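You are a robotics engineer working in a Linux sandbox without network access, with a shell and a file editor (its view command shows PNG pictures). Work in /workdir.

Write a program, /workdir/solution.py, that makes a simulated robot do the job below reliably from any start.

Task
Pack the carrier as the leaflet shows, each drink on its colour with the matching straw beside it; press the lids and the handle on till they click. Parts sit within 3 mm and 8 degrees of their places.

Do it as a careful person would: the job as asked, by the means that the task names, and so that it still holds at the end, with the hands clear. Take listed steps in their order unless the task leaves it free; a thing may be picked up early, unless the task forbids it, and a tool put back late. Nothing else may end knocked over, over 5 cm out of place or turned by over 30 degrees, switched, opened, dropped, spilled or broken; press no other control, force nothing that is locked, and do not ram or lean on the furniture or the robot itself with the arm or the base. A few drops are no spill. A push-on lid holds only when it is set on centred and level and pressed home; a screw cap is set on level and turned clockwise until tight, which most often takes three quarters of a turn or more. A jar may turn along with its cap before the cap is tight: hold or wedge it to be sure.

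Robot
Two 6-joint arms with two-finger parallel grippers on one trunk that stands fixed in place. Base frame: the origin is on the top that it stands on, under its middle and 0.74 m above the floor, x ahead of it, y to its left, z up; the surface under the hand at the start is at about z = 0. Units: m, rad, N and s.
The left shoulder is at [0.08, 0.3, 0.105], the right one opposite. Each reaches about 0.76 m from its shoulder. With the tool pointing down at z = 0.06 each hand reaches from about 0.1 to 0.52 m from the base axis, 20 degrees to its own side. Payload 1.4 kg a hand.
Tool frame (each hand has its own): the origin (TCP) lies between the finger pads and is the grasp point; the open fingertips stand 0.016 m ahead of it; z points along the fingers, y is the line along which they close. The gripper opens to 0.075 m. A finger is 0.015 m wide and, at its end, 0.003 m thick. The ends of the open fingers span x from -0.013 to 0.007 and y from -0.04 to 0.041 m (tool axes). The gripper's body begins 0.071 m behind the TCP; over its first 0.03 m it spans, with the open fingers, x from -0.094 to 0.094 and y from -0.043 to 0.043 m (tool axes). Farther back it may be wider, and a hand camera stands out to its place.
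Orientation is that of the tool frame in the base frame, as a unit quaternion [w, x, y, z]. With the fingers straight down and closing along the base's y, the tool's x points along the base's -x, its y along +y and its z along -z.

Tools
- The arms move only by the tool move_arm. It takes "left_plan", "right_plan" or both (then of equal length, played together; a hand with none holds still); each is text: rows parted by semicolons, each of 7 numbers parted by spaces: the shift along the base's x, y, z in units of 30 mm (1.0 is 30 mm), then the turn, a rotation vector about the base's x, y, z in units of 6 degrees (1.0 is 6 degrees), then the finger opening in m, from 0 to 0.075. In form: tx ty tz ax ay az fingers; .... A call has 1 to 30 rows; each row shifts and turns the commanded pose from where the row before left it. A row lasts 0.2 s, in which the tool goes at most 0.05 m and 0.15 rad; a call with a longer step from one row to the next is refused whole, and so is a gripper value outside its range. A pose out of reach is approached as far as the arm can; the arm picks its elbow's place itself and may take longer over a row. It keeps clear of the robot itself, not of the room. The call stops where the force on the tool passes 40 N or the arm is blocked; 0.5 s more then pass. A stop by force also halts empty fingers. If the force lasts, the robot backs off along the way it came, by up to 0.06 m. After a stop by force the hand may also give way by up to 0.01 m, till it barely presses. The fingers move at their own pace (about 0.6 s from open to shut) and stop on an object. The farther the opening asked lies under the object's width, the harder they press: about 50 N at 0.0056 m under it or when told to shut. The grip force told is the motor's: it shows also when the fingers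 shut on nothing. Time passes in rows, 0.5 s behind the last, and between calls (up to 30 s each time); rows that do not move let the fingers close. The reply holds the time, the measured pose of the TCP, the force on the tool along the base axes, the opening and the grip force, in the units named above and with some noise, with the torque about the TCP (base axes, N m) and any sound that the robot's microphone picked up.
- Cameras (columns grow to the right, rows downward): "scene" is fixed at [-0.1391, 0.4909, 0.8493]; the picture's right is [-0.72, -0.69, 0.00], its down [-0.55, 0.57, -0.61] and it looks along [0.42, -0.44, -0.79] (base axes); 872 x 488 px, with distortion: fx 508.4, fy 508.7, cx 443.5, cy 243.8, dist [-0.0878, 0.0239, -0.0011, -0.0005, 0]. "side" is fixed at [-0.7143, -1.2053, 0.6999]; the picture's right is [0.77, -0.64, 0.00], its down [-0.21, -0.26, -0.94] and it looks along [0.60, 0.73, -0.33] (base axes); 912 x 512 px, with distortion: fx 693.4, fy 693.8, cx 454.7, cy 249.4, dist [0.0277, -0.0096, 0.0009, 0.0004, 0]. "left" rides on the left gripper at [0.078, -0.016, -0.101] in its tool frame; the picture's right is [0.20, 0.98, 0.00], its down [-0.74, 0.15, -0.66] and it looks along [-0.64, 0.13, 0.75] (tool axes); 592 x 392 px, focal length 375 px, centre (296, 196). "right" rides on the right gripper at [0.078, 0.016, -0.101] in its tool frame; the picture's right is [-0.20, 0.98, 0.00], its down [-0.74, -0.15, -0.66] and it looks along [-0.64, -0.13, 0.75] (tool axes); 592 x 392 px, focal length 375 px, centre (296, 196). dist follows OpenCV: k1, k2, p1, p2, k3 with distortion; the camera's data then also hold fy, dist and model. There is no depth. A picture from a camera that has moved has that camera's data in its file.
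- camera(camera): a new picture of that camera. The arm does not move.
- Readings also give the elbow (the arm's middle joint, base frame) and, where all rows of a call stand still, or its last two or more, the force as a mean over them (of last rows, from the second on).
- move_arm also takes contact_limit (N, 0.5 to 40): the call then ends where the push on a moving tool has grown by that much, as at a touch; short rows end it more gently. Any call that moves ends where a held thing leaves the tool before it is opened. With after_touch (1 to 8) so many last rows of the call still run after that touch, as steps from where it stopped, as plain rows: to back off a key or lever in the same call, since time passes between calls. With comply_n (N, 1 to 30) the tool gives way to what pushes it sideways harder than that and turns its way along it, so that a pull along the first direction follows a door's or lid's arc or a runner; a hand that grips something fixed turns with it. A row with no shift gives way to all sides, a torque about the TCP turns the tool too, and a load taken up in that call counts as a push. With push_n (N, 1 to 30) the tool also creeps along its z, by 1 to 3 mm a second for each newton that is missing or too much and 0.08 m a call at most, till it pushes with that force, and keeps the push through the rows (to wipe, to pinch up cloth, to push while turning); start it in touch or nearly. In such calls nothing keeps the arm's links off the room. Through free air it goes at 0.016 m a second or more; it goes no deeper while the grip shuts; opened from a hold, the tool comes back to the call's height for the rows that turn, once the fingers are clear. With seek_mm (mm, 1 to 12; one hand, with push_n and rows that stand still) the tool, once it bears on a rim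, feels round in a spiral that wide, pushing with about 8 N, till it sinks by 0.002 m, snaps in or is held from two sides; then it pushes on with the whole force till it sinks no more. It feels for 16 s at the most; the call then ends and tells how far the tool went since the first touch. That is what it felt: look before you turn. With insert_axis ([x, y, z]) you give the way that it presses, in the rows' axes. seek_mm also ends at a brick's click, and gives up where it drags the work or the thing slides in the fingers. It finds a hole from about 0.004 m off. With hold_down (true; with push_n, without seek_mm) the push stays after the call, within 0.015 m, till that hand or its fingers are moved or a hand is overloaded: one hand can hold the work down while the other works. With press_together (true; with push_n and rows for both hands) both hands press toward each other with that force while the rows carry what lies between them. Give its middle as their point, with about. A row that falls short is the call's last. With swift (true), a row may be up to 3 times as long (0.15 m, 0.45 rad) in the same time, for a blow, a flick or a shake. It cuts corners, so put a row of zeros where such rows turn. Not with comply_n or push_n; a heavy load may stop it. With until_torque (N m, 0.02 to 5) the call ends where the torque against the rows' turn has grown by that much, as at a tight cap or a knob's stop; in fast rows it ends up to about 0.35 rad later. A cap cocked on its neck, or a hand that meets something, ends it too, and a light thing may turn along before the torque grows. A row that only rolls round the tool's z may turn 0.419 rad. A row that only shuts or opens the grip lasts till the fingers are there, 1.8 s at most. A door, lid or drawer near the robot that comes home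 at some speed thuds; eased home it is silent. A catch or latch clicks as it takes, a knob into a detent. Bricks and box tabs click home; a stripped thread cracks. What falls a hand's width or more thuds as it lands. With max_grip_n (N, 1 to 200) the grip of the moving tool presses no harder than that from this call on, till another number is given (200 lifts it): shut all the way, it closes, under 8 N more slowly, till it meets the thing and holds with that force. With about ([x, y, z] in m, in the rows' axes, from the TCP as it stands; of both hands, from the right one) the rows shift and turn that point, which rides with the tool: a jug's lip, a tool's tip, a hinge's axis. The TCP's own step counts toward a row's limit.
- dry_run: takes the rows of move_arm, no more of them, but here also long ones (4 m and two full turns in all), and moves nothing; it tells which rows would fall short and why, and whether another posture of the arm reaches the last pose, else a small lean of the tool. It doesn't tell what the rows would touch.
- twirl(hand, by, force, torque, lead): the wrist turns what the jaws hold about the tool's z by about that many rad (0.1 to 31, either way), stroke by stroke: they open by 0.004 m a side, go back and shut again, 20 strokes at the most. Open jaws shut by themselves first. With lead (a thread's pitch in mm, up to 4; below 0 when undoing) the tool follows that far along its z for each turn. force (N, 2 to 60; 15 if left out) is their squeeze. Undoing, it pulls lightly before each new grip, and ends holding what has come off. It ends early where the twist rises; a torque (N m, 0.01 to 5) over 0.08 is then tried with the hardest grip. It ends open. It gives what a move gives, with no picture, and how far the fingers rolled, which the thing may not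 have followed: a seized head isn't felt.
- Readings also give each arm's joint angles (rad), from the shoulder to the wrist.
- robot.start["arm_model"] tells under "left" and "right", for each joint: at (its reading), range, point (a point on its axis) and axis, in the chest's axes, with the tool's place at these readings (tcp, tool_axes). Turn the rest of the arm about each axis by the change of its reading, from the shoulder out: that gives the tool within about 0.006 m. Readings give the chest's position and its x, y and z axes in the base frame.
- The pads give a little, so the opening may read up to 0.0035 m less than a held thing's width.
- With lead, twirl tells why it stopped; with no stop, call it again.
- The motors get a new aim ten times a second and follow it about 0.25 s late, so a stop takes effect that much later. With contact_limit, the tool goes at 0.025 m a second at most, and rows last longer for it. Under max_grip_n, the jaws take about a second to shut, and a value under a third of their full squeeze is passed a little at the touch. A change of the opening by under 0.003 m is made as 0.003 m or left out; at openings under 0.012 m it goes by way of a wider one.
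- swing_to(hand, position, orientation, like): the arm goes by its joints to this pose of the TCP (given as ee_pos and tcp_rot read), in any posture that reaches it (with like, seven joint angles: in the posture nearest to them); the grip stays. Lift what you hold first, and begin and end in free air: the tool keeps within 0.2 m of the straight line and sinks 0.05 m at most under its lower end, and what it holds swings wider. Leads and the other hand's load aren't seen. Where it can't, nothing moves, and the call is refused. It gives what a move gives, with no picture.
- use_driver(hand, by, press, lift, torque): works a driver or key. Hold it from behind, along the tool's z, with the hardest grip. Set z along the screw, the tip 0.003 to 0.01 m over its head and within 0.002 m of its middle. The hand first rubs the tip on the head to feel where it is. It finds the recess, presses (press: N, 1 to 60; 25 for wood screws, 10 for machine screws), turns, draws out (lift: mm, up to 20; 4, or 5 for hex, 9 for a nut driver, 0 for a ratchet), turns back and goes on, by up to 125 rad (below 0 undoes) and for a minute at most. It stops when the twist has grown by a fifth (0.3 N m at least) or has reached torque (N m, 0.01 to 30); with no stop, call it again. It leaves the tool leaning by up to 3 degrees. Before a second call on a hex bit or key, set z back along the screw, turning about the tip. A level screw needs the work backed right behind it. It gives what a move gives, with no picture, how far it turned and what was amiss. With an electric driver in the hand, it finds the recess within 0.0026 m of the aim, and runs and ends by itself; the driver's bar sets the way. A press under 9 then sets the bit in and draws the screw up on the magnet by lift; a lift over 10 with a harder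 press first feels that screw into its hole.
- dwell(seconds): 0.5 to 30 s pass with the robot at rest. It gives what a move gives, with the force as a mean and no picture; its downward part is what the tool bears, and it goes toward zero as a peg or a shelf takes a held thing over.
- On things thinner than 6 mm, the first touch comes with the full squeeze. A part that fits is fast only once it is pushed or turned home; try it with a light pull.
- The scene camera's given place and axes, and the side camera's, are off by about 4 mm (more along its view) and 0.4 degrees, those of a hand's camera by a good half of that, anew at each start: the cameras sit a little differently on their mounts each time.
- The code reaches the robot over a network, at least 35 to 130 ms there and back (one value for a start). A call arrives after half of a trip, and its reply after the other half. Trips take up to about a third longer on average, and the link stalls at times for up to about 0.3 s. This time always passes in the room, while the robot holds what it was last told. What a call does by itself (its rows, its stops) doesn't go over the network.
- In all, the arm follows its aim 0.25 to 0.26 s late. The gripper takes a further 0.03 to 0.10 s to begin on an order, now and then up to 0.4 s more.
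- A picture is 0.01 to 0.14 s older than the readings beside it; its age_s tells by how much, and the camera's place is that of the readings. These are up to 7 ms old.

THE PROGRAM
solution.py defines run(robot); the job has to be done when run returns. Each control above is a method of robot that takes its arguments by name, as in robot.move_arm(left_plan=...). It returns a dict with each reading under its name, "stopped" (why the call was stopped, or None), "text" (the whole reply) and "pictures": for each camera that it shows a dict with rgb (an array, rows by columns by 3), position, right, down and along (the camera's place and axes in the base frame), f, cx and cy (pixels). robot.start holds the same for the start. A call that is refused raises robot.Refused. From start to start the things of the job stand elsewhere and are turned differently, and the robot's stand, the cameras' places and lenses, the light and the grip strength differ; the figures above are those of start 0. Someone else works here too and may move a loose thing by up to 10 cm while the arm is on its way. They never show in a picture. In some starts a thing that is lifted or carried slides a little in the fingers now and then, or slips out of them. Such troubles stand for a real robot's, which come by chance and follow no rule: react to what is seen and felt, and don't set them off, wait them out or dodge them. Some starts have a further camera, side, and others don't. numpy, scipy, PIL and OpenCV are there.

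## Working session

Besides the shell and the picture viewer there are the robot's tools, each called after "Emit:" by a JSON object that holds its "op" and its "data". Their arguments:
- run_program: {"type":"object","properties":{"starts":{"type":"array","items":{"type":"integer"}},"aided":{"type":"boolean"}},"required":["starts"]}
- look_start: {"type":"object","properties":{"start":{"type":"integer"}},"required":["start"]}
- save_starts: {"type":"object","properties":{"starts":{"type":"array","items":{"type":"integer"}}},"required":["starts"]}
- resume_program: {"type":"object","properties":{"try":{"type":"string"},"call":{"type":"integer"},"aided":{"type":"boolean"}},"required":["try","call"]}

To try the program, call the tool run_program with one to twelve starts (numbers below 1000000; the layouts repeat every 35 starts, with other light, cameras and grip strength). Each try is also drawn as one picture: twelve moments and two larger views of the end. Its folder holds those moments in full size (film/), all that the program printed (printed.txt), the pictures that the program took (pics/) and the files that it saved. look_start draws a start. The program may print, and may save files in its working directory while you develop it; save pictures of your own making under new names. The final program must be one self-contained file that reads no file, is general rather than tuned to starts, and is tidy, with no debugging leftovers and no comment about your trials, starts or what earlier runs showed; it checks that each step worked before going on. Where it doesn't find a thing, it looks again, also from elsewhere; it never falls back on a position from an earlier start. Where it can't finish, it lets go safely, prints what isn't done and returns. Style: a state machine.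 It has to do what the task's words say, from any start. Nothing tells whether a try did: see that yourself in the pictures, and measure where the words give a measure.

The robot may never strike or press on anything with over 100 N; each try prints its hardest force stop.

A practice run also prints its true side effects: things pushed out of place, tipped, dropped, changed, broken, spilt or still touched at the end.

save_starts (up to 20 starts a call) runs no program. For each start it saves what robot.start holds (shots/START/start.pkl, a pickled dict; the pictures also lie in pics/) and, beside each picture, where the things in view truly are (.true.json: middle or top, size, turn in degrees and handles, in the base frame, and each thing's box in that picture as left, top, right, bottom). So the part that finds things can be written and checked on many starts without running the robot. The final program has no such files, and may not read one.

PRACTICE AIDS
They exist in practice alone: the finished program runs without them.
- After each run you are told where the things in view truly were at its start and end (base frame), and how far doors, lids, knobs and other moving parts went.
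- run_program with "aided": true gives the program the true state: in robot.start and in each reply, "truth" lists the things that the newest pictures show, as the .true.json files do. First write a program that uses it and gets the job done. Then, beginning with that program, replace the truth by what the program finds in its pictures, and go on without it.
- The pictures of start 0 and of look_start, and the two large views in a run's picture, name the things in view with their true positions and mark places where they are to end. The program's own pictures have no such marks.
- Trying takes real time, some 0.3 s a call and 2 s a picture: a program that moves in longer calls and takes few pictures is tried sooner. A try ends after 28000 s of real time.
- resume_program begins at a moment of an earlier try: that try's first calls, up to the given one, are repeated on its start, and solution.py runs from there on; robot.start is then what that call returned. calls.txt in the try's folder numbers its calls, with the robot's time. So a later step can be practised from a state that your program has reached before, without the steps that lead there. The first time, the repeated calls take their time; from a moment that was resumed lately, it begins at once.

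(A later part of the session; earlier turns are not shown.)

```bash
cd /workdir && cat src/p3_vision*
```

```text
# ---------------------------------------------------------------- matching outlines in a picture

# hue range in degrees, least saturation, least brightness relative to the picture's greys
SHADES = {"teal": (165, 200, 0.22, 0.15), "green": (90, 155, 0.22, 0.25), "blue": (198, 235, 0.25, 0.3),
          "pink": (290, 340, 0.17, 0.5), "yellow": (33, 66, 0.25, 0.5), "orange": (20, 46, 0.33, 0.4), "brown": (8, 36, 0.5, 0.2)}
PROFILE_STEP = 0.5
PICTURE_NOISE, SHAPE_NOISE = spread(0.2, 0.08), spread(0.3, 0.6)


def ramp(value, edge, width):
    return np.clip((value - edge) / width + 0.5, 0, 1)


class View:
    """A hand camera's picture with its colour cast taken out."""

    def __init__(self, picture):
        rgb = np.asarray(picture["rgb"], np.float32)
        self.focal = picture["f"]
        self.centre = np.array([picture["cx"], picture["cy"]]) - 0.5
        self.size = np.array(rgb.shape[1::-1])
        pixels = cv2.blur(rgb, (5, 5))[::4, ::4].reshape(-1, 3) + 1
        tint = pixels / pixels.mean(1, keepdims=True)
        cast = np.ones(3, np.float32)
        for tolerance in (0.25, 0.12, 0.08):
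            greys = (np.abs(tint / cast - 1).max(1) < tolerance) & (pixels.max(1) < 245)
            if greys.sum() > 200:
                cast = np.median(tint[greys], axis=0)
        self.rgb = rgb / cast
        self.level = np.clip(np.percentile(pixels[greys].mean(1), 75) if greys.any() else 140, 90, 170)
        self.hue, self.saturation, value = cv2.split(cv2.cvtColor(cv2.GaussianBlur(self.rgb, (0, 0), 0.8) / 255, cv2.COLOR_RGB2HSV))
        self.brightness = value * 255 / self.level
        self.masks = {}

    def mask(self, colour):
        """How well each pixel fits a colour, from 0 to 1."""
        if colour not in self.masks:
            if colour == "grey":
                fit = 1 - ramp(self.saturation, 0.3, 0.1)
            elif colour == "white":
                speckle = cv2.medianBlur(np.abs(self.brightness - cv2.medianBlur(self.brightness, 5)), 5)
                fit = (1 - ramp(self.saturation, 0.19, 0.08)) * ramp(self.brightness, 1.05, 0.25) * (1 - ramp(speckle, 0.016, 0.012))
            else:
                low, high, saturation, brightness = SHADES[colour]
                fit = (ramp(self.hue, low, 8) * (1 - ramp(self.hue, high, 8)) * ramp(self.saturation, saturation, 0.1)
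                       * ramp(self.brightness, brightness, 0.2))
            self.masks[colour] = fit.astype(np.float32)
        return self.masks[colour]

    def project(self, points):
        return points[..., :2] / np.maximum(points[..., 2:], 0.005) * self.focal + self.centre

    def shows(self, points, border=3):
        pixels = self.project(points)
        return (points[..., 2] > 0.03) & ((pixels > border) & (pixels < self.size - 1 - border)).all(-1)

    @staticmethod
    def sample(image, pixels):
        pixels = pixels.astype(np.float32)
        return cv2.remap(image, pixels[..., 0], pixels[..., 1], cv2.INTER_LINEAR, borderMode=cv2.BORDER_REPLICATE)


def hidden(points, bodies, grow=1.5 * MM, reach=1.0, eye=np.zeros(3)):
    """Which points the bodies, given as (solid, pose), hide from the eye."""
    result = np.zeros(len(points), bool)
    ways = unit(points - eye)
    for solid, where in bodies:
        middle = where[:3, :3] @ solid.middle + where[:3, 3] - eye
        near = ~result & (middle @ middle - (ways @ middle).clip(0) ** 2 < (solid.radius + abs(grow)) ** 2)
        if near.any():
            axes, origin = where[:3, :3], where[:3, 3]
            result[near] = solid.crossed((eye - origin) @ axes, (points[near] - origin) @ axes, grow, reach)
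    return result


def silhouette(view, solid, where):
    """Points about 4 pixels apart on a solid's outline, and the outward normals in the picture."""
    corners = apply(where, solid.corners)
    if corners[:, 2].min() < 0.01:
        return np.zeros((0, 3)), np.zeros((0, 2))
    pixels = view.project(corners)
    order = cv2.convexHull(pixels.astype(np.float32), returnPoints=False)[:, 0]
    order = np.r_[order, order[0]]
    sides = np.diff(pixels[order], axis=0)
    run = np.r_[0, norm(sides, axis=1).cumsum()]
    at = np.arange(2, run[-1], 4.0)
    depths = 1 / np.interp(at, run, 1 / corners[order, 2])
    rays = np.stack([np.interp(at, run, c) for c in (corners[order] / corners[order, 2:]).T], 1)
    return rays * depths[:, None], unit(sides)[np.searchsorted(run, at) - 1] @ [[0, -1], [1, 0]]


@dataclass
class Outline:
    """A part's visible edge points in the camera's frame, each with the colour inside it or another of the looks below."""
    points: np.ndarray
    normals: np.ndarray
    colours: np.ndarray


def outline(view, solids, rims, where, others):
    parts = []
    for solid in solids:
        if solid.look:
            points, normals = silhouette(view, solid, where)
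            alike = [(s, where) for s in solids if s is not solid and s.colour == solid.colour]
            unlike = [(s, where) for s in solids if s.colour != solid.colour]
            keep = ~hidden(points, alike, 0.5 * MM, 10.0) & ~hidden(points, unlike, 0.0)
            parts.append((points[keep], normals[keep], np.full(keep.sum(), solid.look)))
    for look, (points, outward) in rims.items():
        along = view.project(apply(where, points + np.cross(outward, UP) * 0.1 * MM))
        points = apply(where, points)
        turned_away = (outward @ where[:3, :3].T * unit(points)).sum(1)
        if look in ("richer", "paler"):
            keep = turned_away < -0.3
        else:
            keep = ~hidden(points, [(s, where) for s in solids], -0.8 * MM) & (points @ where[:3, 2] < -0.2 * norm(points, axis=1))
            keep &= turned_away > (0.05 if look in SHADES else -1)
        parts.append((points[keep], (unit(along - view.project(points)) @ [[0, -1], [1, 0]])[keep], np.full(keep.sum(), look)))
    points, normals, colours = (np.concatenate(column) for column in zip(*parts))
    keep = view.shows(points)
    keep[keep] = ~hidden(points[keep], others)
    return Outline(points[keep], normals[keep], colours[keep])


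def edge_profiles(view, edge, reach):
    """For each edge point, how much the picture looks like that edge at each offset along its normal."""
    offsets = np.arange(-reach - 6, reach + 6.1, PROFILE_STEP)
    line = view.project(edge.points)[:, None] + offsets[:, None] * edge.normals[:, None]
    across = edge.normals[:, None] @ [[0, 1], [-1, 0]]
    rgb = sum(view.sample(view.rgb, line + shift * across) for shift in (-1.3, 0, 1.3)) / 3
    slope = norm(gaussian_filter1d(rgb, 1.4, axis=1, order=1), axis=2) / PROFILE_STEP / view.level
    result = np.zeros_like(slope)
    for colour in np.unique(edge.colours):
        rows = edge.colours == colour
        if colour == "rim":
            crest = (-gaussian_filter1d(np.log(rgb[rows].mean(2) + 15), 2, axis=1, order=2)).clip(0)
            result[rows] = crest / (crest + 0.015) * maximum_filter1d(view.sample(view.mask("teal"), line[rows]), 15, axis=1)
        elif colour == "plain":
            result[rows] = slope[rows] / (slope[rows] + 0.05)
        elif colour in ("richer", "paler"):
            chroma = np.ptp(rgb[rows], axis=2) / (rgb[rows].max(2) + 15)
            change = (gaussian_filter1d(chroma, 1.6, axis=1, order=1) * (1 if colour == "richer" else -1)).clip(0) / PROFILE_STEP
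            result[rows] = change / (change + 0.04)
        elif colour == "lit face":
            fall = (-gaussian_filter1d(rgb[rows].mean(2), 1.4, axis=1, order=1)).clip(0) / PROFILE_STEP / view.level
            result[rows] = fall / (fall + 0.05) * ramp(np.roll(rgb[rows].max(2), 4, 1) / view.level, 0.85, 0.3)
        else:
            fit = view.sample(view.mask(colour), line[rows])
            shaded = 0.8 * (1 - ramp(rgb[rows].max(2) / view.level, 0.5, 0.2))
            inside, outside = np.roll(maximum_filter1d(np.maximum(fit, shaded), 7, axis=1), 7, 1), np.roll(fit, -6, 1)
            weight = inside * (1 - (0 if colour == "grey" else 0.75) * outside)
            result[rows] = slope[rows] / (slope[rows] + 0.12) * gaussian_filter1d(maximum_filter1d(weight, 7, axis=1), 1, axis=1)
    result[~((line > 1) & (line < view.size - 2)).all(-1)] = 0
    return result[:, 12:-12]


def edge_rates(view, edge, where):
    """How many pixels each edge point moves along its normal for a twist of the part in its own frame."""
    points, normals = edge.points, edge.normals
    shift = np.c_[normals, -(normals * points[:, :2]).sum(1) / points[:, 2]] * view.focal / points[:, 2:]
    return np.c_[shift @ where[:3, :3], np.cross(points - where[:3, 3], shift) @ where[:3, :3]]


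def peaks(profiles, expected, window):
    """Offset and strength of the best edge near each expected offset."""
    reach = (profiles.shape[1] - 1) / 2 * PROFILE_STEP
    offsets = np.arange(profiles.shape[1]) * PROFILE_STEP - reach
    middle = profiles[:, 1:-1]
    tops = middle * (middle >= profiles[:, :-2]) * (middle > profiles[:, 2:])
    score = tops * np.exp(-0.5 * ((offsets[1:-1] - expected[:, None]) / window) ** 2)
    rows, best = np.arange(len(profiles)), score.argmax(1) + 1
    before, top, after = (profiles[rows, best + k] for k in (-1, 0, 1))
    shift = (0.5 * (before - after) / np.minimum(before - 2 * top + after, -1e-6)).clip(-0.5, 0.5)
    return offsets[best] + shift * PROFILE_STEP, tops[rows, best - 1]


def best_guess(profiles, rates, start):
    """Annealed random search for the deviation, in standard deviations, that puts most points on edges."""
    rows = np.arange(0, len(rates), len(rates) // 200 + 1)
    middle = profiles[:, 1:-1]
    tops = (middle * (middle >= profiles[:, :-2]) * (middle > profiles[:, 2:]))[rows]
    typical = norm(rates[rows], axis=1).mean()
    guesses = start[None] * 0
    for scale in (1.2, 0.5, 0.25, 0.12, 0.06):
        guesses = np.vstack([guesses, guesses[RANDOM.integers(len(guesses), size=900)] + scale * RANDOM.normal(size=(900, 6))])
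        blur = max(0.8, 0.15 * scale * typical) / PROFILE_STEP
        table = gaussian_filter1d(maximum_filter1d(tops, int(blur) * 2 + 1, axis=1), blur, axis=1)
        columns = np.rint((guesses - start) @ rates[rows].T / PROFILE_STEP + (tops.shape[1] - 1) / 2).astype(int)
        hits = table[np.arange(len(rows)), columns.clip(0, tops.shape[1] - 1)] * ((columns >= 0) & (columns < tops.shape[1]))
        score = hits.mean(1) * min(len(rates), 80) - 0.5 * (guesses ** 2).sum(1)
        guesses = guesses[np.argsort(-score)[:25]]
    return guesses[0]


@dataclass
class Match:
    """A part's pose in the camera's frame, and what the edges alone say about a twist from that pose."""
    where: np.ndarray
    information: np.ndarray
    pull: np.ndarray
    count: int
    support: float

    @property
    def merit(self):
        """How many more points lie on edges than would in clutter."""
        return self.count * (self.support - 0.6)


def match(view, solids, rims, expected, covariance, others, rough=False):
    """Fits a part's outline to the picture, starting from its expected pose. None if too little shows.
    A rough outline is trusted less, above all for its distance."""
    values, vectors = np.linalg.eigh(covariance)
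    root = vectors * np.sqrt(values.clip(0))
    deviation = np.zeros(6)
    for stage in range(4):
        where = expected @ step(root @ deviation)
        edge = outline(view, solids, rims, where, others)
        if len(edge.points) < 20:
            return None
        rates = edge_rates(view, edge, where)
        scaled = rates @ root
        unsure = np.percentile(norm(scaled, axis=1), 80)
        reach = int(np.clip((3 * unsure + 3, unsure + 3, 4, 4)[stage], 4, 60))
        profiles = edge_profiles(view, edge, reach)
        start = deviation
        if stage == 0 and unsure > 1:
            deviation = best_guess(profiles, scaled, start)
        design = np.c_[scaled, 0.35 * (edge.colours != "rim")]
        estimate = np.r_[deviation, 0]
        for window in ((5, 3), (4, 2.5), (2, 1.5), (1.5, 1.2))[stage]:
            offsets, strengths = peaks(profiles, design @ estimate - scaled @ start, window)
            for _ in range(3):
                misses = offsets - design @ estimate + scaled @ start
                weights = ramp(strengths, 0.3, 0.3) / (1 + (misses / (0.6 * window)) ** 2) ** 2
                weights /= max(0.36, 0.008 * weights.sum())
                normal = design.T @ (design * weights[:, None])
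                estimate = np.linalg.solve(normal + np.eye(7), design.T @ (weights * (offsets + scaled @ start)))
        deviation = estimate[:6]
    design = np.c_[rates, design[:, 6]]
    normal, pull = design.T @ (design * weights[:, None]), design.T @ (weights * offsets)
    share = normal[:6, 6] / (normal[6, 6] + 1)
    information, pull = normal[:6, :6] - np.outer(share, normal[6, :6]), pull[:6] - share * pull[6]
    middle = edge.points.mean(0)
    sight_line = np.r_[middle @ where[:3, :3], 0, 0, 0]
    to_part = adjoint(pose(apply(inverse(where), middle[None])[0]))
    noise = to_part @ (PICTURE_NOISE + rough * SHAPE_NOISE) @ to_part.T + rough * 0.012 ** 2 * np.outer(sight_line, sight_line)
    soften = inverse(np.eye(6) + information @ noise)
    return Match(where, soften @ information, soften @ pull, len(offsets), float(np.mean((strengths > 0.3) & (np.abs(misses) < 1.5))))


def convincing(view, kind, found, others):
    """Whether a match is good enough for a part whose place is in doubt: edges nearly all round, and its colours inside."""
    fits = []
    for solid in kind.solids:
        if solid.colour:
            points = apply(found.where, solid.middle + 0.8 * (solid.skin - solid.middle))
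            points = points[view.shows(points)]
            points = points[~hidden(points, others)]
            if len(points):
                fits += list(view.sample(view.mask(solid.colour), view.project(points)[None])[0])
    return found.support > 0.8 and (sum(fits) + 1.5) / (len(fits) + 3) > 0.3


def colour_score(view, kind, poses, taken):
    """For poses in the camera's frame: how far the part's colours fill its outline, and stop at it."""
    def read(colour, points):
        pixels = view.project(points)
        known = view.shows(points) & (view.sample(taken, pixels) < 0.5)
        return np.where(known, view.sample(view.mask(colour), pixels), 0.25)

    inside, outside = [], []
    for solid in kind.solids:
        if solid.colour:
            skin = solid.skin[RANDOM.permutation(len(solid.skin))[:40]]
            inside.append(read(solid.colour, apply(poses, solid.middle + 0.8 * (skin - solid.middle))).mean(1))
            outward = solid.normals[(skin @ solid.normals.T - solid.offsets).argmax(1)]
            halo = apply(poses, skin + 7 * MM * outward)
            sideways = np.abs((unit(halo) * (outward @ poses[:, :3, :3].swapaxes(1, 2))).sum(-1)) < 0.45
            outside.append((read(solid.colour, halo) * sideways).sum(1) / (sideways.sum(1) + 1))
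    inside += [read(colour, apply(poses, points)).mean(1) for colour, points in kind.marks.items()]
    return np.mean(inside, 0) - 0.6 * outside[0]


def likely_poses(view, camera, kind, rests, taken):
    """The few poses on the table, in one of the resting poses given, that the part's colours suggest."""
    anchor = kind.solids[0]
    rows, columns = np.nonzero((view.mask(anchor.colour) * (1 - taken))[::4, ::4] > 0.5)
    rays = np.c_[(np.c_[columns, rows] * 4 - view.centre) / view.focal, np.ones(len(rows))] @ camera[:3, :3].T
    rays = rays[unit(rays)[:, 2] < -0.15]
    poses = []
    for rest in rests:
        middle = apply(rest, anchor.middle[None])[0]
        places = camera[:3, 3] + rays * (middle[2] - camera[2, 3]) / rays[:, 2:]
        places = places[(places[:, 0] > 0.03) & (places[:, 0] < 0.56) & (np.abs(places[:, 1]) < 0.85)] * [1, 1, 0]
        spins = np.zeros(1) if kind.round and rest[2, 2] ** 2 > 0.9 else np.arange(0, 180 if not kind.marks and rest[2, 2] > 0.9 else 360, 8) * DEG
        places = places[thinned(places, (3 if len(spins) == 1 else 9 if kind.marks else 6) * MM)]
        poses.append((pose(places)[:, None] @ about(UP, spins) @ pose(-middle * [1, 1, 0]) @ rest).reshape(-1, 4, 4))
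    poses = np.concatenate(poses)
    if not len(poses):
        return []
    scores = np.concatenate([colour_score(view, kind, inverse(camera) @ poses[k:k + 5000], taken) for k in range(0, len(poses), 5000)])
    best = []
    while len(best) < 4 and scores.max() > 0.3:
        best.append(poses[scores.argmax()])
        scores[norm(apply(poses, anchor.corners[::16]) - apply(best[-1], anchor.corners[::16]), axis=2).max(1) < 0.025] = 0
    return best
```

```bash
cd /workdir && cat src/p4_arm* src/p5_belief*
```

```text
# ---------------------------------------------------------------- driving an arm

STIFFNESS = np.array([80, 80, 80, 10, 10, 10])
FRICTION_LAG = np.array([0.005, 0.006, 0.004, 0.011, 0.010, 0.008])
LOAD_LAG = np.array([0, 0.002, 0.002, 0, 0, 0])      # more for each N m that a joint bears
LEAST_SLIP = np.array([0.003, 0.004, 0.007, 0.005, 0.003, 0.004])
ROW_TIME, ROW_SHIFT, ROW_TURN = 0.2, 0.03, 6 * DEG


def friction_lag(q):
    return FRICTION_LAG + LOAD_LAG * np.abs(weight_torque(q))


class Blocked(Exception):
    """A move was stopped or refused."""


class Arm:
    """One arm, steered in the joint angles that it reads. Friction keeps each joint behind its aim, so the aim
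    leads the goal by that lag in the direction of travel, plus a bias that is learnt as the arm moves."""

    def __init__(self, robot, side):
        self.robot, self.side = robot, side
        model = robot.start["arm_model"][side]
        self.base = np.multiply(model["point"][0], [1, 1, 0]) + robot.start["chest position"]
        self.limits = np.sort((np.array(model["range"])[JOINTS].T - JOINT_ZERO) * JOINT_SIGN[side], axis=0)
        self.mount = camera_mount(side)
        self.bias = -LOAD_LAG
        self.jaws, self.heard = OPEN, ""
        self.gripped = 0.0      # the opening on a held part
        self.read(robot.start)
        self.aim = self.q.copy()

    def read(self, reply):
        self.reply = reply
        self.q = (np.array(reply[f"{self.side}_joint angles"])[JOINTS] - JOINT_ZERO) * JOINT_SIGN[self.side]
        tool, axes, places = forward(self.q)
        levers = np.cross(axes, tool[:3, 3] - places).T
        miss = reply[f"{self.side}_ee_pos"] - self.base - tool[:3, 3]
        self.q += levers.T @ np.linalg.solve(levers @ levers.T + 0.01 * np.eye(3), miss)
        self.opening = reply[f"{self.side}_opening"]

    def shoot(self):
        picture = self.robot.camera(camera=self.side)["pictures"][self.side]
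        camera = frame(picture["right"], picture["down"], picture["along"], picture["position"] - self.base)
        q = backward(camera @ inverse(self.mount))
        if np.isfinite(q).all():
            self.q = q
        return picture

    def send(self, aims, **options):
        """Plays joint aims, one to a row unless that would be too long a step."""
        knots = np.vstack([self.aim, np.clip(aims, self.limits[0] + 0.004, self.limits[1] - 0.004)])
        tools = forward(knots)[0]
        sizes = np.maximum(norm(np.diff(tools[:, :3, 3], axis=0), axis=1) / 0.045, norm(np.diff(tools[:, :3, :3], axis=0), axis=(1, 2)) / 0.19)
        aims = np.vstack([np.linspace(a, b, int(size) + 2)[1:] for a, b, size in zip(knots, knots[1:], sizes)])
        for first in range(0, len(aims), 30):
            batch = aims[first:first + 30]
            tools = forward(np.vstack([self.aim, batch]))[0]
            shifts = np.diff(tools[:, :3, 3], axis=0) / ROW_SHIFT
            turns = Rotation.from_matrix(tools[1:, :3, :3] @ tools[:-1, :3, :3].swapaxes(1, 2)).as_rotvec() / ROW_TURN
            rows = ";".join(" ".join(f"{number:.5f}" for number in (*row, self.jaws)) for row in np.c_[shifts, turns])
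            try:
                reply = self.robot.move_arm(**{f"{self.side}_plan": rows}, **options)
            except self.robot.Refused as refusal:
                raise Blocked(f"the {self.side} arm refused a move: {refusal}") from None
            self.read(reply)
            self.heard += reply["text"]
            self.aim = self.q.copy() if reply["stopped"] else batch[-1]
            if self.opening < self.gripped - 6 * MM:
                self.gripped = 0.0
                raise Blocked("the part has left the fingers")
            if reply["stopped"]:
                raise Blocked(f"the {self.side} arm {reply['stopped']}")
            if "out of reach" in reply["text"]:
                self.aim_here()
                raise Blocked(f"the {self.side} arm fell short")

    def aim_here(self):
        """Rows are steps from the last aim. Where that is in doubt, this makes the arm's own pose its aim."""
        position, orientation, like = (self.reply[f"{self.side}_{name}"] for name in ("ee_pos", "tcp_rot", "joint angles"))
        self.aim = self.q.copy()
        with contextlib.suppress(self.robot.Refused):
            self.read(self.robot.swing_to(hand=self.side, position=list(position), orientation=list(orientation), like=list(like)))

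    def follow(self, path, speed, rest=1):
        """Goes along a path of joint angles, starting and ending gently."""
        knots = np.vstack([self.q, path])
        fine = np.vstack([np.linspace(a, b, 12, endpoint=False) for a, b in zip(knots, knots[1:])] + [knots[-1]])
        tools = forward(fine)[0]
        lengths = np.max([norm(np.diff(tools[:, :3, 3], axis=0), axis=1), 0.2 * norm(np.diff(tools[:, :3, :3], axis=0), axis=(1, 2)),
                          0.25 * np.abs(np.diff(fine, axis=0)).max(1)], axis=0)
        run = np.r_[0, (lengths + 1e-9).cumsum()]
        count = int(run[-1] / (speed * ROW_TIME)) + 1
        pace = np.convolve(np.ones(count), [1, 1, 1] if count > 2 else [1])
        goals = np.stack([np.interp(pace.cumsum() / pace.sum() * run[-1], run, joint) for joint in fine.T], 1)
        aims, last, lead = [], self.q, self.aim - self.q
        for goal, lag in zip(goals, friction_lag(goals)):
            moving = np.abs(goal - last) > 0.002
            lead = np.where(moving, self.bias + lag * np.sign(goal - last), lead)
            last = np.where(moving, goal, last)
            aims.append(last + lead)
        self.send(np.array(aims + aims[-1:] * rest))

    def creep(self, change):
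        """Turns the joints with a non-zero change by about that much, and learns from how far they went."""
        goal, way = self.q + change, np.sign(change)
        lag = friction_lag(goal) * way
        aim = goal + self.bias + lag
        aim = np.where((aim - self.aim) * way > LEAST_SLIP, aim, self.aim + LEAST_SLIP * way)
        self.send(aim[None])
        slipped = (self.q - goal + change) * way > 0.002
        self.bias += 0.3 * slipped * (aim - self.q - lag - self.bias).clip(-0.012, 0.012)

    def relax(self):
        """Takes the strain off the joints where they are."""
        self.send(np.linspace(self.aim, self.q + self.bias, int(np.abs(self.aim - self.q).max() / 0.02) + 2)[1:])

    def set_jaws(self, opening, force=200):
        self.jaws, self.gripped = float(np.clip(opening, 0, OPEN)), 0.0
        self.send(self.aim[None], max_grip_n=force)


# ---------------------------------------------------------------- what the robot believes

# For each arm the filter holds five groups of six numbers, given here as (mean, standard deviation).
OFFSET, SAG, WOBBLE, BASE, MOUNT = (np.arange(6) + 6 * k for k in range(5))
ARM_PRIOR = np.hstack([[np.zeros(6), [15, 12, 15, 45, 35, 40]],                  # joint offsets, mrad
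                       [[0, 0.7, 0, 5, 8.5, -4], [0, 0.4, 1.2, 2, 2, 3]],        # sag, mrad per N m
                       [np.zeros(6), [0.8, 0.8, 0.8, 1.5, 1.5, 1.5]],            # joint errors that change with posture, mrad
                       [[6, 0, -3, 0, -15, 0], [8, 4, 4, 10, 8, 0]],             # the arm's base, mm and mrad
                       [np.zeros(6), [1.2, 1.2, 3.2, 4, 4, 4]]]) / 1000          # the camera's mount, mm and mrad
BACKLASH = np.array([-3.5, -0.9, 0, -0.5, -1, -1.3]) / 1000
FLAT_DEPTH = 3 * MM
LINK_RADII = np.array([0.05] * 3 + [0.042] * 7 + [0.036] * 8 + [0.04] * 4)


@dataclass(eq=False)
class Seat:
    """A place for a part: its pose in a host (None for the table), and how far the part goes down into it."""
    host: object
    local: np.ndarray
    depth: float


@dataclass(eq=False)
class Thing:
    """A part. Its pose `local` is given in its parent: the table (None), an arm's tool or another part."""
    name: str
    kind: Kind
    slot: np.ndarray = None
    parent: object = None
    local: np.ndarray = None
    in_stand: bool = False
    seats: list = field(default_factory=list)    # where it may belong
    home: Seat = None                            # where it was first taken from
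    sightings: int = 0
    missing: bool = False
    seen_at: int = -1
    vain_looks: int = 0

    @property
    def found(self):
        return self.sightings >= 2 and not self.missing or isinstance(self.parent, Arm)

    @property
    def solids(self):
        return self.kind.solids + self.kind.stand * self.in_stand


def link_spheres(q):
    """Centres of the spheres that cover an arm up to its hand."""
    _, axes, places = forward(q)
    root, shoulder, elbow, bend, swivel, _ = np.moveaxis(places, -2, 0)
    stretches = ((root - 0.08 * UP, root, 3), (shoulder, elbow, 7), (elbow, bend, 8), (bend, swivel + 0.04 * axes[..., 4, :], 3), (swivel, swivel, 1))
    return np.concatenate([np.linspace(*stretch, axis=-2) for stretch in stretches], -2)


def hand_bodies(side, opening):
    """The hand's solids with their poses in the tool frame. Its own camera sees the first five."""
    slides = {sign: pose(sign * opening / 2 * Y_AXIS) for sign in FINGERS}
    return ([(solid, slides[sign]) for sign in FINGERS for solid in FINGERS[sign]] + [(solid, np.eye(4)) for solid in PALMS[side]]
            + [(HEELS[sign], slides[sign]) for sign in HEELS])


BALL = block((-36,) * 3, (36,) * 3, 35.9)
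OPEN_FINGERS = Kind("fingers", [Solid(apply(where, solid.corners) / MM, "grey") for solid, where in hand_bodies("left", OPEN)[:4]])


class Belief:
    """An iterated Kalman filter over both arms' calibration and all parts' poses."""

    def __init__(self, arms, things):
        self.arms, self.things = arms, things
        self.carrier = next(thing for thing in things if thing.kind is CARRIER)
        self.slots = {arm: np.arange(30) + 30 * k for k, arm in enumerate(arms)}
        for k, thing in enumerate(things):
            thing.slot = np.arange(6) + 30 * len(arms) + 6 * k
        self.state, deviations = np.c_[np.tile(ARM_PRIOR, len(arms)), np.zeros((2, 6 * len(things)))]
        self.covariance = np.diag(deviations ** 2)
        self.last_joints = {arm: arm.q for arm in arms}
        self.carrier_views = dict.fromkeys(arms, 0)
        self.finger_views = dict.fromkeys(arms, 0)
        self.empty_stands = []
        self.looks = 0
        self.heed = []      # parts that are checked for small shifts in every picture

    def part(self, arm, group):
        return self.state[self.slots[arm][group]]

    def joint_error(self, arm, q):
        return self.part(arm, OFFSET) + self.part(arm, WOBBLE) + self.part(arm, SAG) * weight_torque(q)

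    def joints(self, arm):
        """The arm's true joint angles."""
        return arm.q + self.joint_error(arm, arm.q) + BACKLASH * np.tanh((arm.aim - arm.q) / 0.004)

    def readings(self, arm, q):
        """What the arm reads at true joint angles."""
        return q - self.joint_error(arm, q - self.joint_error(arm, q))

    def base(self, arm):
        return pose(arm.base) @ step(self.part(arm, BASE))

    def where(self, node):
        """The pose of the table (None), an arm's tool, a seat or a part."""
        if isinstance(node, Seat):
            return self.where(node.host) @ node.local
        if isinstance(node, Arm):
            return self.base(node) @ forward(self.joints(node))[0]
        return np.eye(4) if node is None else self.where(node.parent) @ node.local @ step(self.state[node.slot])

    def camera(self, arm):
        return self.where(arm) @ arm.mount @ step(self.part(arm, MOUNT))

    def rates(self, node):
        """The twist, in the table's frame, that each number of the state gives a node."""
        if isinstance(node, Thing):
            result = self.rates(node.parent)
            result[:, node.slot] = step_rates(self.where(node.parent) @ node.local, self.state[node.slot])
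            return result
        result = np.zeros((6, len(self.state)))
        if node is not None:
            _, axes, places = forward(self.joints(node))
            screws = adjoint(self.base(node)) @ np.c_[np.cross(places, axes), axes].T
            result[:, self.slots[node][:24]] = np.c_[screws, screws * weight_torque(node.q), screws, step_rates(pose(node.base), self.part(node, BASE))]
        return result

    def relative(self, arm, node):
        """A node's pose in an arm's camera, and how the state moves it there."""
        where, camera = self.where(node), self.camera(arm)
        rates = self.rates(node) - self.rates(arm)
        rates[:, self.slots[arm][MOUNT]] -= step_rates(self.where(arm) @ arm.mount, self.part(arm, MOUNT))
        return inverse(camera) @ where, adjoint(inverse(where)) @ rates

    def doubt(self, thing, other):
        """Standard deviations of a part's pose relative to another node, in the part's own frame."""
        rates = adjoint(inverse(self.where(thing))) @ (self.rates(thing) - self.rates(other))
        return np.sqrt(np.diag(rates @ self.covariance @ rates.T).clip(0))

    def put(self, thing, parent, local, covariance):
        thing.parent, thing.local, thing.missing = parent, local, False
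        self.state[thing.slot] = self.covariance[thing.slot] = self.covariance[:, thing.slot] = 0
        self.loosen(thing, covariance)

    def loosen(self, thing, covariance):
        self.covariance[np.ix_(thing.slot, thing.slot)] += covariance

    def take(self, thing, arm, grip):
        """Makes a part ride on a tool whose pads have just centred it and turned it square."""
        local = inverse(self.where(arm)) @ self.where(thing)
        across = unit(local[1, :3] * ([1, 1, 0] if thing.kind.round and not grip.axis[2] else grip.axis ** 2))
        point = apply(local, np.multiply([grip.point], MM))[0]
        local = pose(point * [1, 0, 1]) @ pose(turn=np.cross(local[:3, :3] @ across, Y_AXIS)) @ pose(-point) @ local
        to_part = adjoint(inverse(local))
        self.put(thing, arm, local, to_part @ spread((1.0, 0.4, 1.0), (0.6, 1.2, 0.6)) @ to_part.T)

    def lose(self, thing):
        """Notes that a part has fallen, somewhere under where it was."""
        self.put(thing, None, pose(self.where(thing)[:3, 3] * [1, 1, 0]), spread(30, 0))
        thing.missing = True

    def leave_stand(self, thing):
        if thing.home is None:
            thing.home = Seat(None, self.where(thing), thing.kind.depth if thing.in_stand else FLAT_DEPTH)
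        self.empty_stands += [(solid, self.where(thing)) for solid in thing.kind.stand * thing.in_stand]
        thing.in_stand = False

    def give(self, thing, seat):
        """Leaves a part that has been let go in a seat."""
        turn = inverse(self.where(seat)) @ self.where(thing)
        self.put(thing, seat.host, seat.local @ about(UP, np.pi * (turn[0, 0] < 0)), self.seat_play(thing) * (1 if seat.host else 9))

    @staticmethod
    def seat_play(thing):
        return spread((0.7, 0.7, 0.3), (0.4, 0.4, 0 if thing.kind.round else 0.5))

    def offset(self, thing, seat):
        """How a part lies off a seat: sideways, upward and tilted."""
        here, there = self.where(thing), self.where(seat)
        shift = here[:3, 3] - there[:3, 3]
        return norm(shift[:2]), shift[2], np.arccos(min(1, here[:3, 2] @ there[:3, 2]))

    def known(self):
        return [thing for thing in self.things if thing.local is not None]

    def bodies(self, without=(), eye=None):
        """Everything that can hide something, as (solid, pose)."""
        result = list(self.empty_stands)
        for thing in self.known():
            if thing not in without and not (thing.missing and thing.parent is None):
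                where = self.where(thing)
                result += [(solid, where) for solid in thing.solids]
        for arm in self.arms:
            if arm not in without:
                tool = self.where(arm)
                result += [(solid, tool @ where) for solid, where in hand_bodies(arm.side, arm.opening)[:5 if arm is eye else None]]
                if arm is not eye:
                    result += [(BALL, where) for where in self.base(arm) @ pose(link_spheres(self.joints(arm)))]
        return result

    def slack(self, thing):
        """How far a part may have been shifted unnoticed."""
        if isinstance(thing.parent, Arm):
            to_part = adjoint(inverse(thing.local))
            return to_part @ spread((4, 0.7, 5), (1.5, 7, 1.5)) @ to_part.T
        if thing.parent is not None:
            return spread((2, 2, 4), (4, 4, 0 if thing.kind.round else 3))
        to_part = adjoint(pose(turn=-twist_of(thing.local)[3:]))
        tilt = 1.0 if thing.in_stand else 0.0
        return to_part @ spread((5, 5, 0), (tilt, tilt, 2 if thing.kind is CARRIER else 0 if thing.kind.round else 6)) @ to_part.T

    def fit(self, view, arm, thing, bodies, slack=0):
        expected, rates = self.relative(arm, thing)
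        covariance = rates @ self.covariance @ rates.T + PICTURE_NOISE + slack
        return match(view, thing.solids, thing.kind.rims, expected, covariance, bodies, rough=thing is not self.carrier)

    def evidence(self, arm, thing, found, slack):
        """The log likelihood of a match, but for a constant, if the part may have shifted by `slack`."""
        expected, rates = self.relative(arm, thing)
        covariance = rates @ self.covariance @ rates.T + slack
        pull = found.pull + found.information @ twist_of(inverse(expected) @ found.where)
        blend = np.eye(6) + found.information @ covariance
        return 0.5 * pull @ covariance @ np.linalg.solve(blend, pull) - 0.5 * np.linalg.slogdet(blend)[1]

    def absorb(self, arm, node, found):
        """Takes a match into the state."""
        start = self.state.copy()
        for _ in range(3):
            expected, rates = self.relative(arm, node)
            pull = found.pull + found.information @ (twist_of(inverse(expected) @ found.where) + rates @ (self.state - start))
            gain = self.covariance @ rates.T @ inverse(np.eye(6) + found.information @ rates @ self.covariance @ rates.T)
            self.state = start + gain @ pull
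        self.covariance -= gain @ found.information @ rates @ self.covariance
        self.covariance = (self.covariance + self.covariance.T) / 2

    def travel(self, arm):
        """Forgets the posture-bound joint errors as far as the arm has moved."""
        keep = np.exp(-np.abs(arm.q - self.last_joints[arm]).max() / 0.5 - 0.03)
        slots = self.slots[arm][WOBBLE]
        self.last_joints[arm] = arm.q
        self.state[slots] *= keep
        self.covariance[slots] *= keep
        self.covariance[:, slots] *= keep
        self.covariance[slots, slots] += (1 - keep ** 2) * ARM_PRIOR[1, WOBBLE] ** 2

    def sight_fingers(self, view, arm):
        expected, rates = self.relative(arm, arm)
        palm = [(PALMS[arm.side][0], expected)]
        found = match(view, OPEN_FINGERS.solids, {}, expected, rates @ self.covariance @ rates.T + PICTURE_NOISE, palm)
        if found and found.support > 0.55:
            self.absorb(arm, arm, found)
            self.finger_views[arm] += 1

    def seen_from(self, arm, without):
        to_camera = inverse(self.camera(arm))
        return [(solid, to_camera @ where) for solid, where in self.bodies(without, arm)]

    def sees(self, arm, view, points):
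        """Which points of the table's frame the picture just taken shows well."""
        points = apply(inverse(self.camera(arm)), points)
        return view.shows(points, 30) & (norm(points, axis=1) < 0.5) & ~hidden(points, self.seen_from(arm, self.things), 8 * MM)

    def sight(self, view, arm, thing):
        """Checks a known part against a picture."""
        anchor = apply(inverse(self.camera(arm)) @ self.where(thing), thing.kind.solids[0].skin)
        if not view.shows(anchor, -30).any() or anchor[:, 2].min() > 0.65:
            return
        bodies, slack = self.seen_from(arm, [thing]), self.slack(thing)
        found = self.fit(view, arm, thing, bodies)
        if found is None:
            return
        checked = thing in self.heed or thing.parent is None
        for widening, unless_over in ((1, 1.0 if thing in self.heed else 0.85), (9, 0.7)):
            if checked and found.support <= unless_over:
                shifted = self.fit(view, arm, thing, bodies, widening * slack)
                if (shifted and shifted.merit > 10 and shifted.support > max(0.75, found.support - 0.02)
                        and self.evidence(arm, thing, shifted, widening * slack) > self.evidence(arm, thing, shifted, 0) + 4):
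                    self.loosen(thing, widening * slack)
                    found = shifted
        if found.support > 0.68 if thing.found else convincing(view, thing.kind, found, bodies):
            self.absorb(arm, thing, found)
            self.count_sighting(arm, thing)
        elif checked and found.count > 40 and found.support < (0.55 if thing.found else 0.75):
            thing.missing = not isinstance(thing.parent, Arm)

    def count_sighting(self, arm, thing):
        thing.sightings, thing.missing, thing.seen_at = thing.sightings + 1, False, self.looks
        self.carrier_views[arm] += thing is self.carrier

    def guesses(self, view, arm, thing, riders):
        """Where a picture suggests that a part is, as (parent, pose in it, covariance before the match, covariance after it)."""
        for seat in thing.seats * (thing.home is not None):
            if seat.host.found and not any(other.parent is seat.host and seat in other.seats for other in self.things if other is not thing):
                yield seat.host, seat.local, 4 * self.seat_play(thing), 4 * self.seat_play(thing)
        taken = np.zeros(view.size[::-1], np.float32)
        for solid, where in self.seen_from(arm, riders + [self.carrier]):
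            corners = apply(where, solid.corners)
            if corners[:, 2].min() > 0.01:
                cv2.fillConvexPoly(taken, cv2.convexHull(np.rint(view.project(corners)).astype(np.int32)), 1.0)
        loose = thing is not self.carrier
        tilt = 2.2 if thing.kind.stand else 0.3 * loose
        turn = 6 if thing is self.carrier else 0 if thing.kind.round else 13
        height = (2 if thing.sightings else 0.7) * loose
        for guess in likely_poses(view, self.camera(arm), thing.kind, [pose(TRAY * MM * UP * loose)], taken):
            yield None, guess, spread((14, 14, height), (tilt, tilt, turn)), spread((26, 26, height), (tilt, tilt, 2 * turn))

    def search(self, view, arm, thing):
        """Looks all over a picture for a part whose place isn't known."""
        riders = [other for other in self.known() if other is thing or self.rides_on(other, thing)]
        bodies = self.seen_from(arm, riders)
        before = thing.parent, thing.local, thing.in_stand, thing.missing, self.state.copy(), self.covariance.copy()
        best, best_merit = None, 9
        for parent, local, narrow, wide in list(self.guesses(view, arm, thing, riders)):
            self.put(thing, parent, local, narrow)
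            thing.in_stand = bool(thing.kind.stand) and thing.home is None
            found = self.fit(view, arm, thing, bodies)
            if found and found.merit > best_merit and convincing(view, thing.kind, found, bodies):
                best, best_merit = (parent, local, wide, found), found.merit
        if best:
            self.put(thing, *best[:3])
            self.absorb(arm, thing, best[3])
            thing.sightings = 0
            self.count_sighting(arm, thing)
        else:
            thing.parent, thing.local, thing.in_stand, thing.missing, self.state, self.covariance = before

    def rides_on(self, thing, other):
        return isinstance(thing.parent, Thing) and (thing.parent is other or self.rides_on(thing.parent, other))

    def look(self, arm):
        """Takes a picture with an arm's camera and learns all it can from it."""
        view = View(arm.shoot())
        self.looks += 1
        self.travel(arm)
        if arm.opening > OPEN - 0.5 * MM and self.finger_views[arm] < 3:
            self.sight_fingers(view, arm)
        if self.carrier.local is not None:
            self.sight(view, arm, self.carrier)
        if self.carrier.local is None or self.carrier.missing:
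            self.search(view, arm, self.carrier)
        if self.carrier_views[arm]:
            for thing in self.known():
                if thing is not self.carrier:
                    self.sight(view, arm, thing)
            for thing in self.things:
                if thing is not self.carrier and (thing.local is None or thing.missing):
                    self.search(view, arm, thing)
        return view
```

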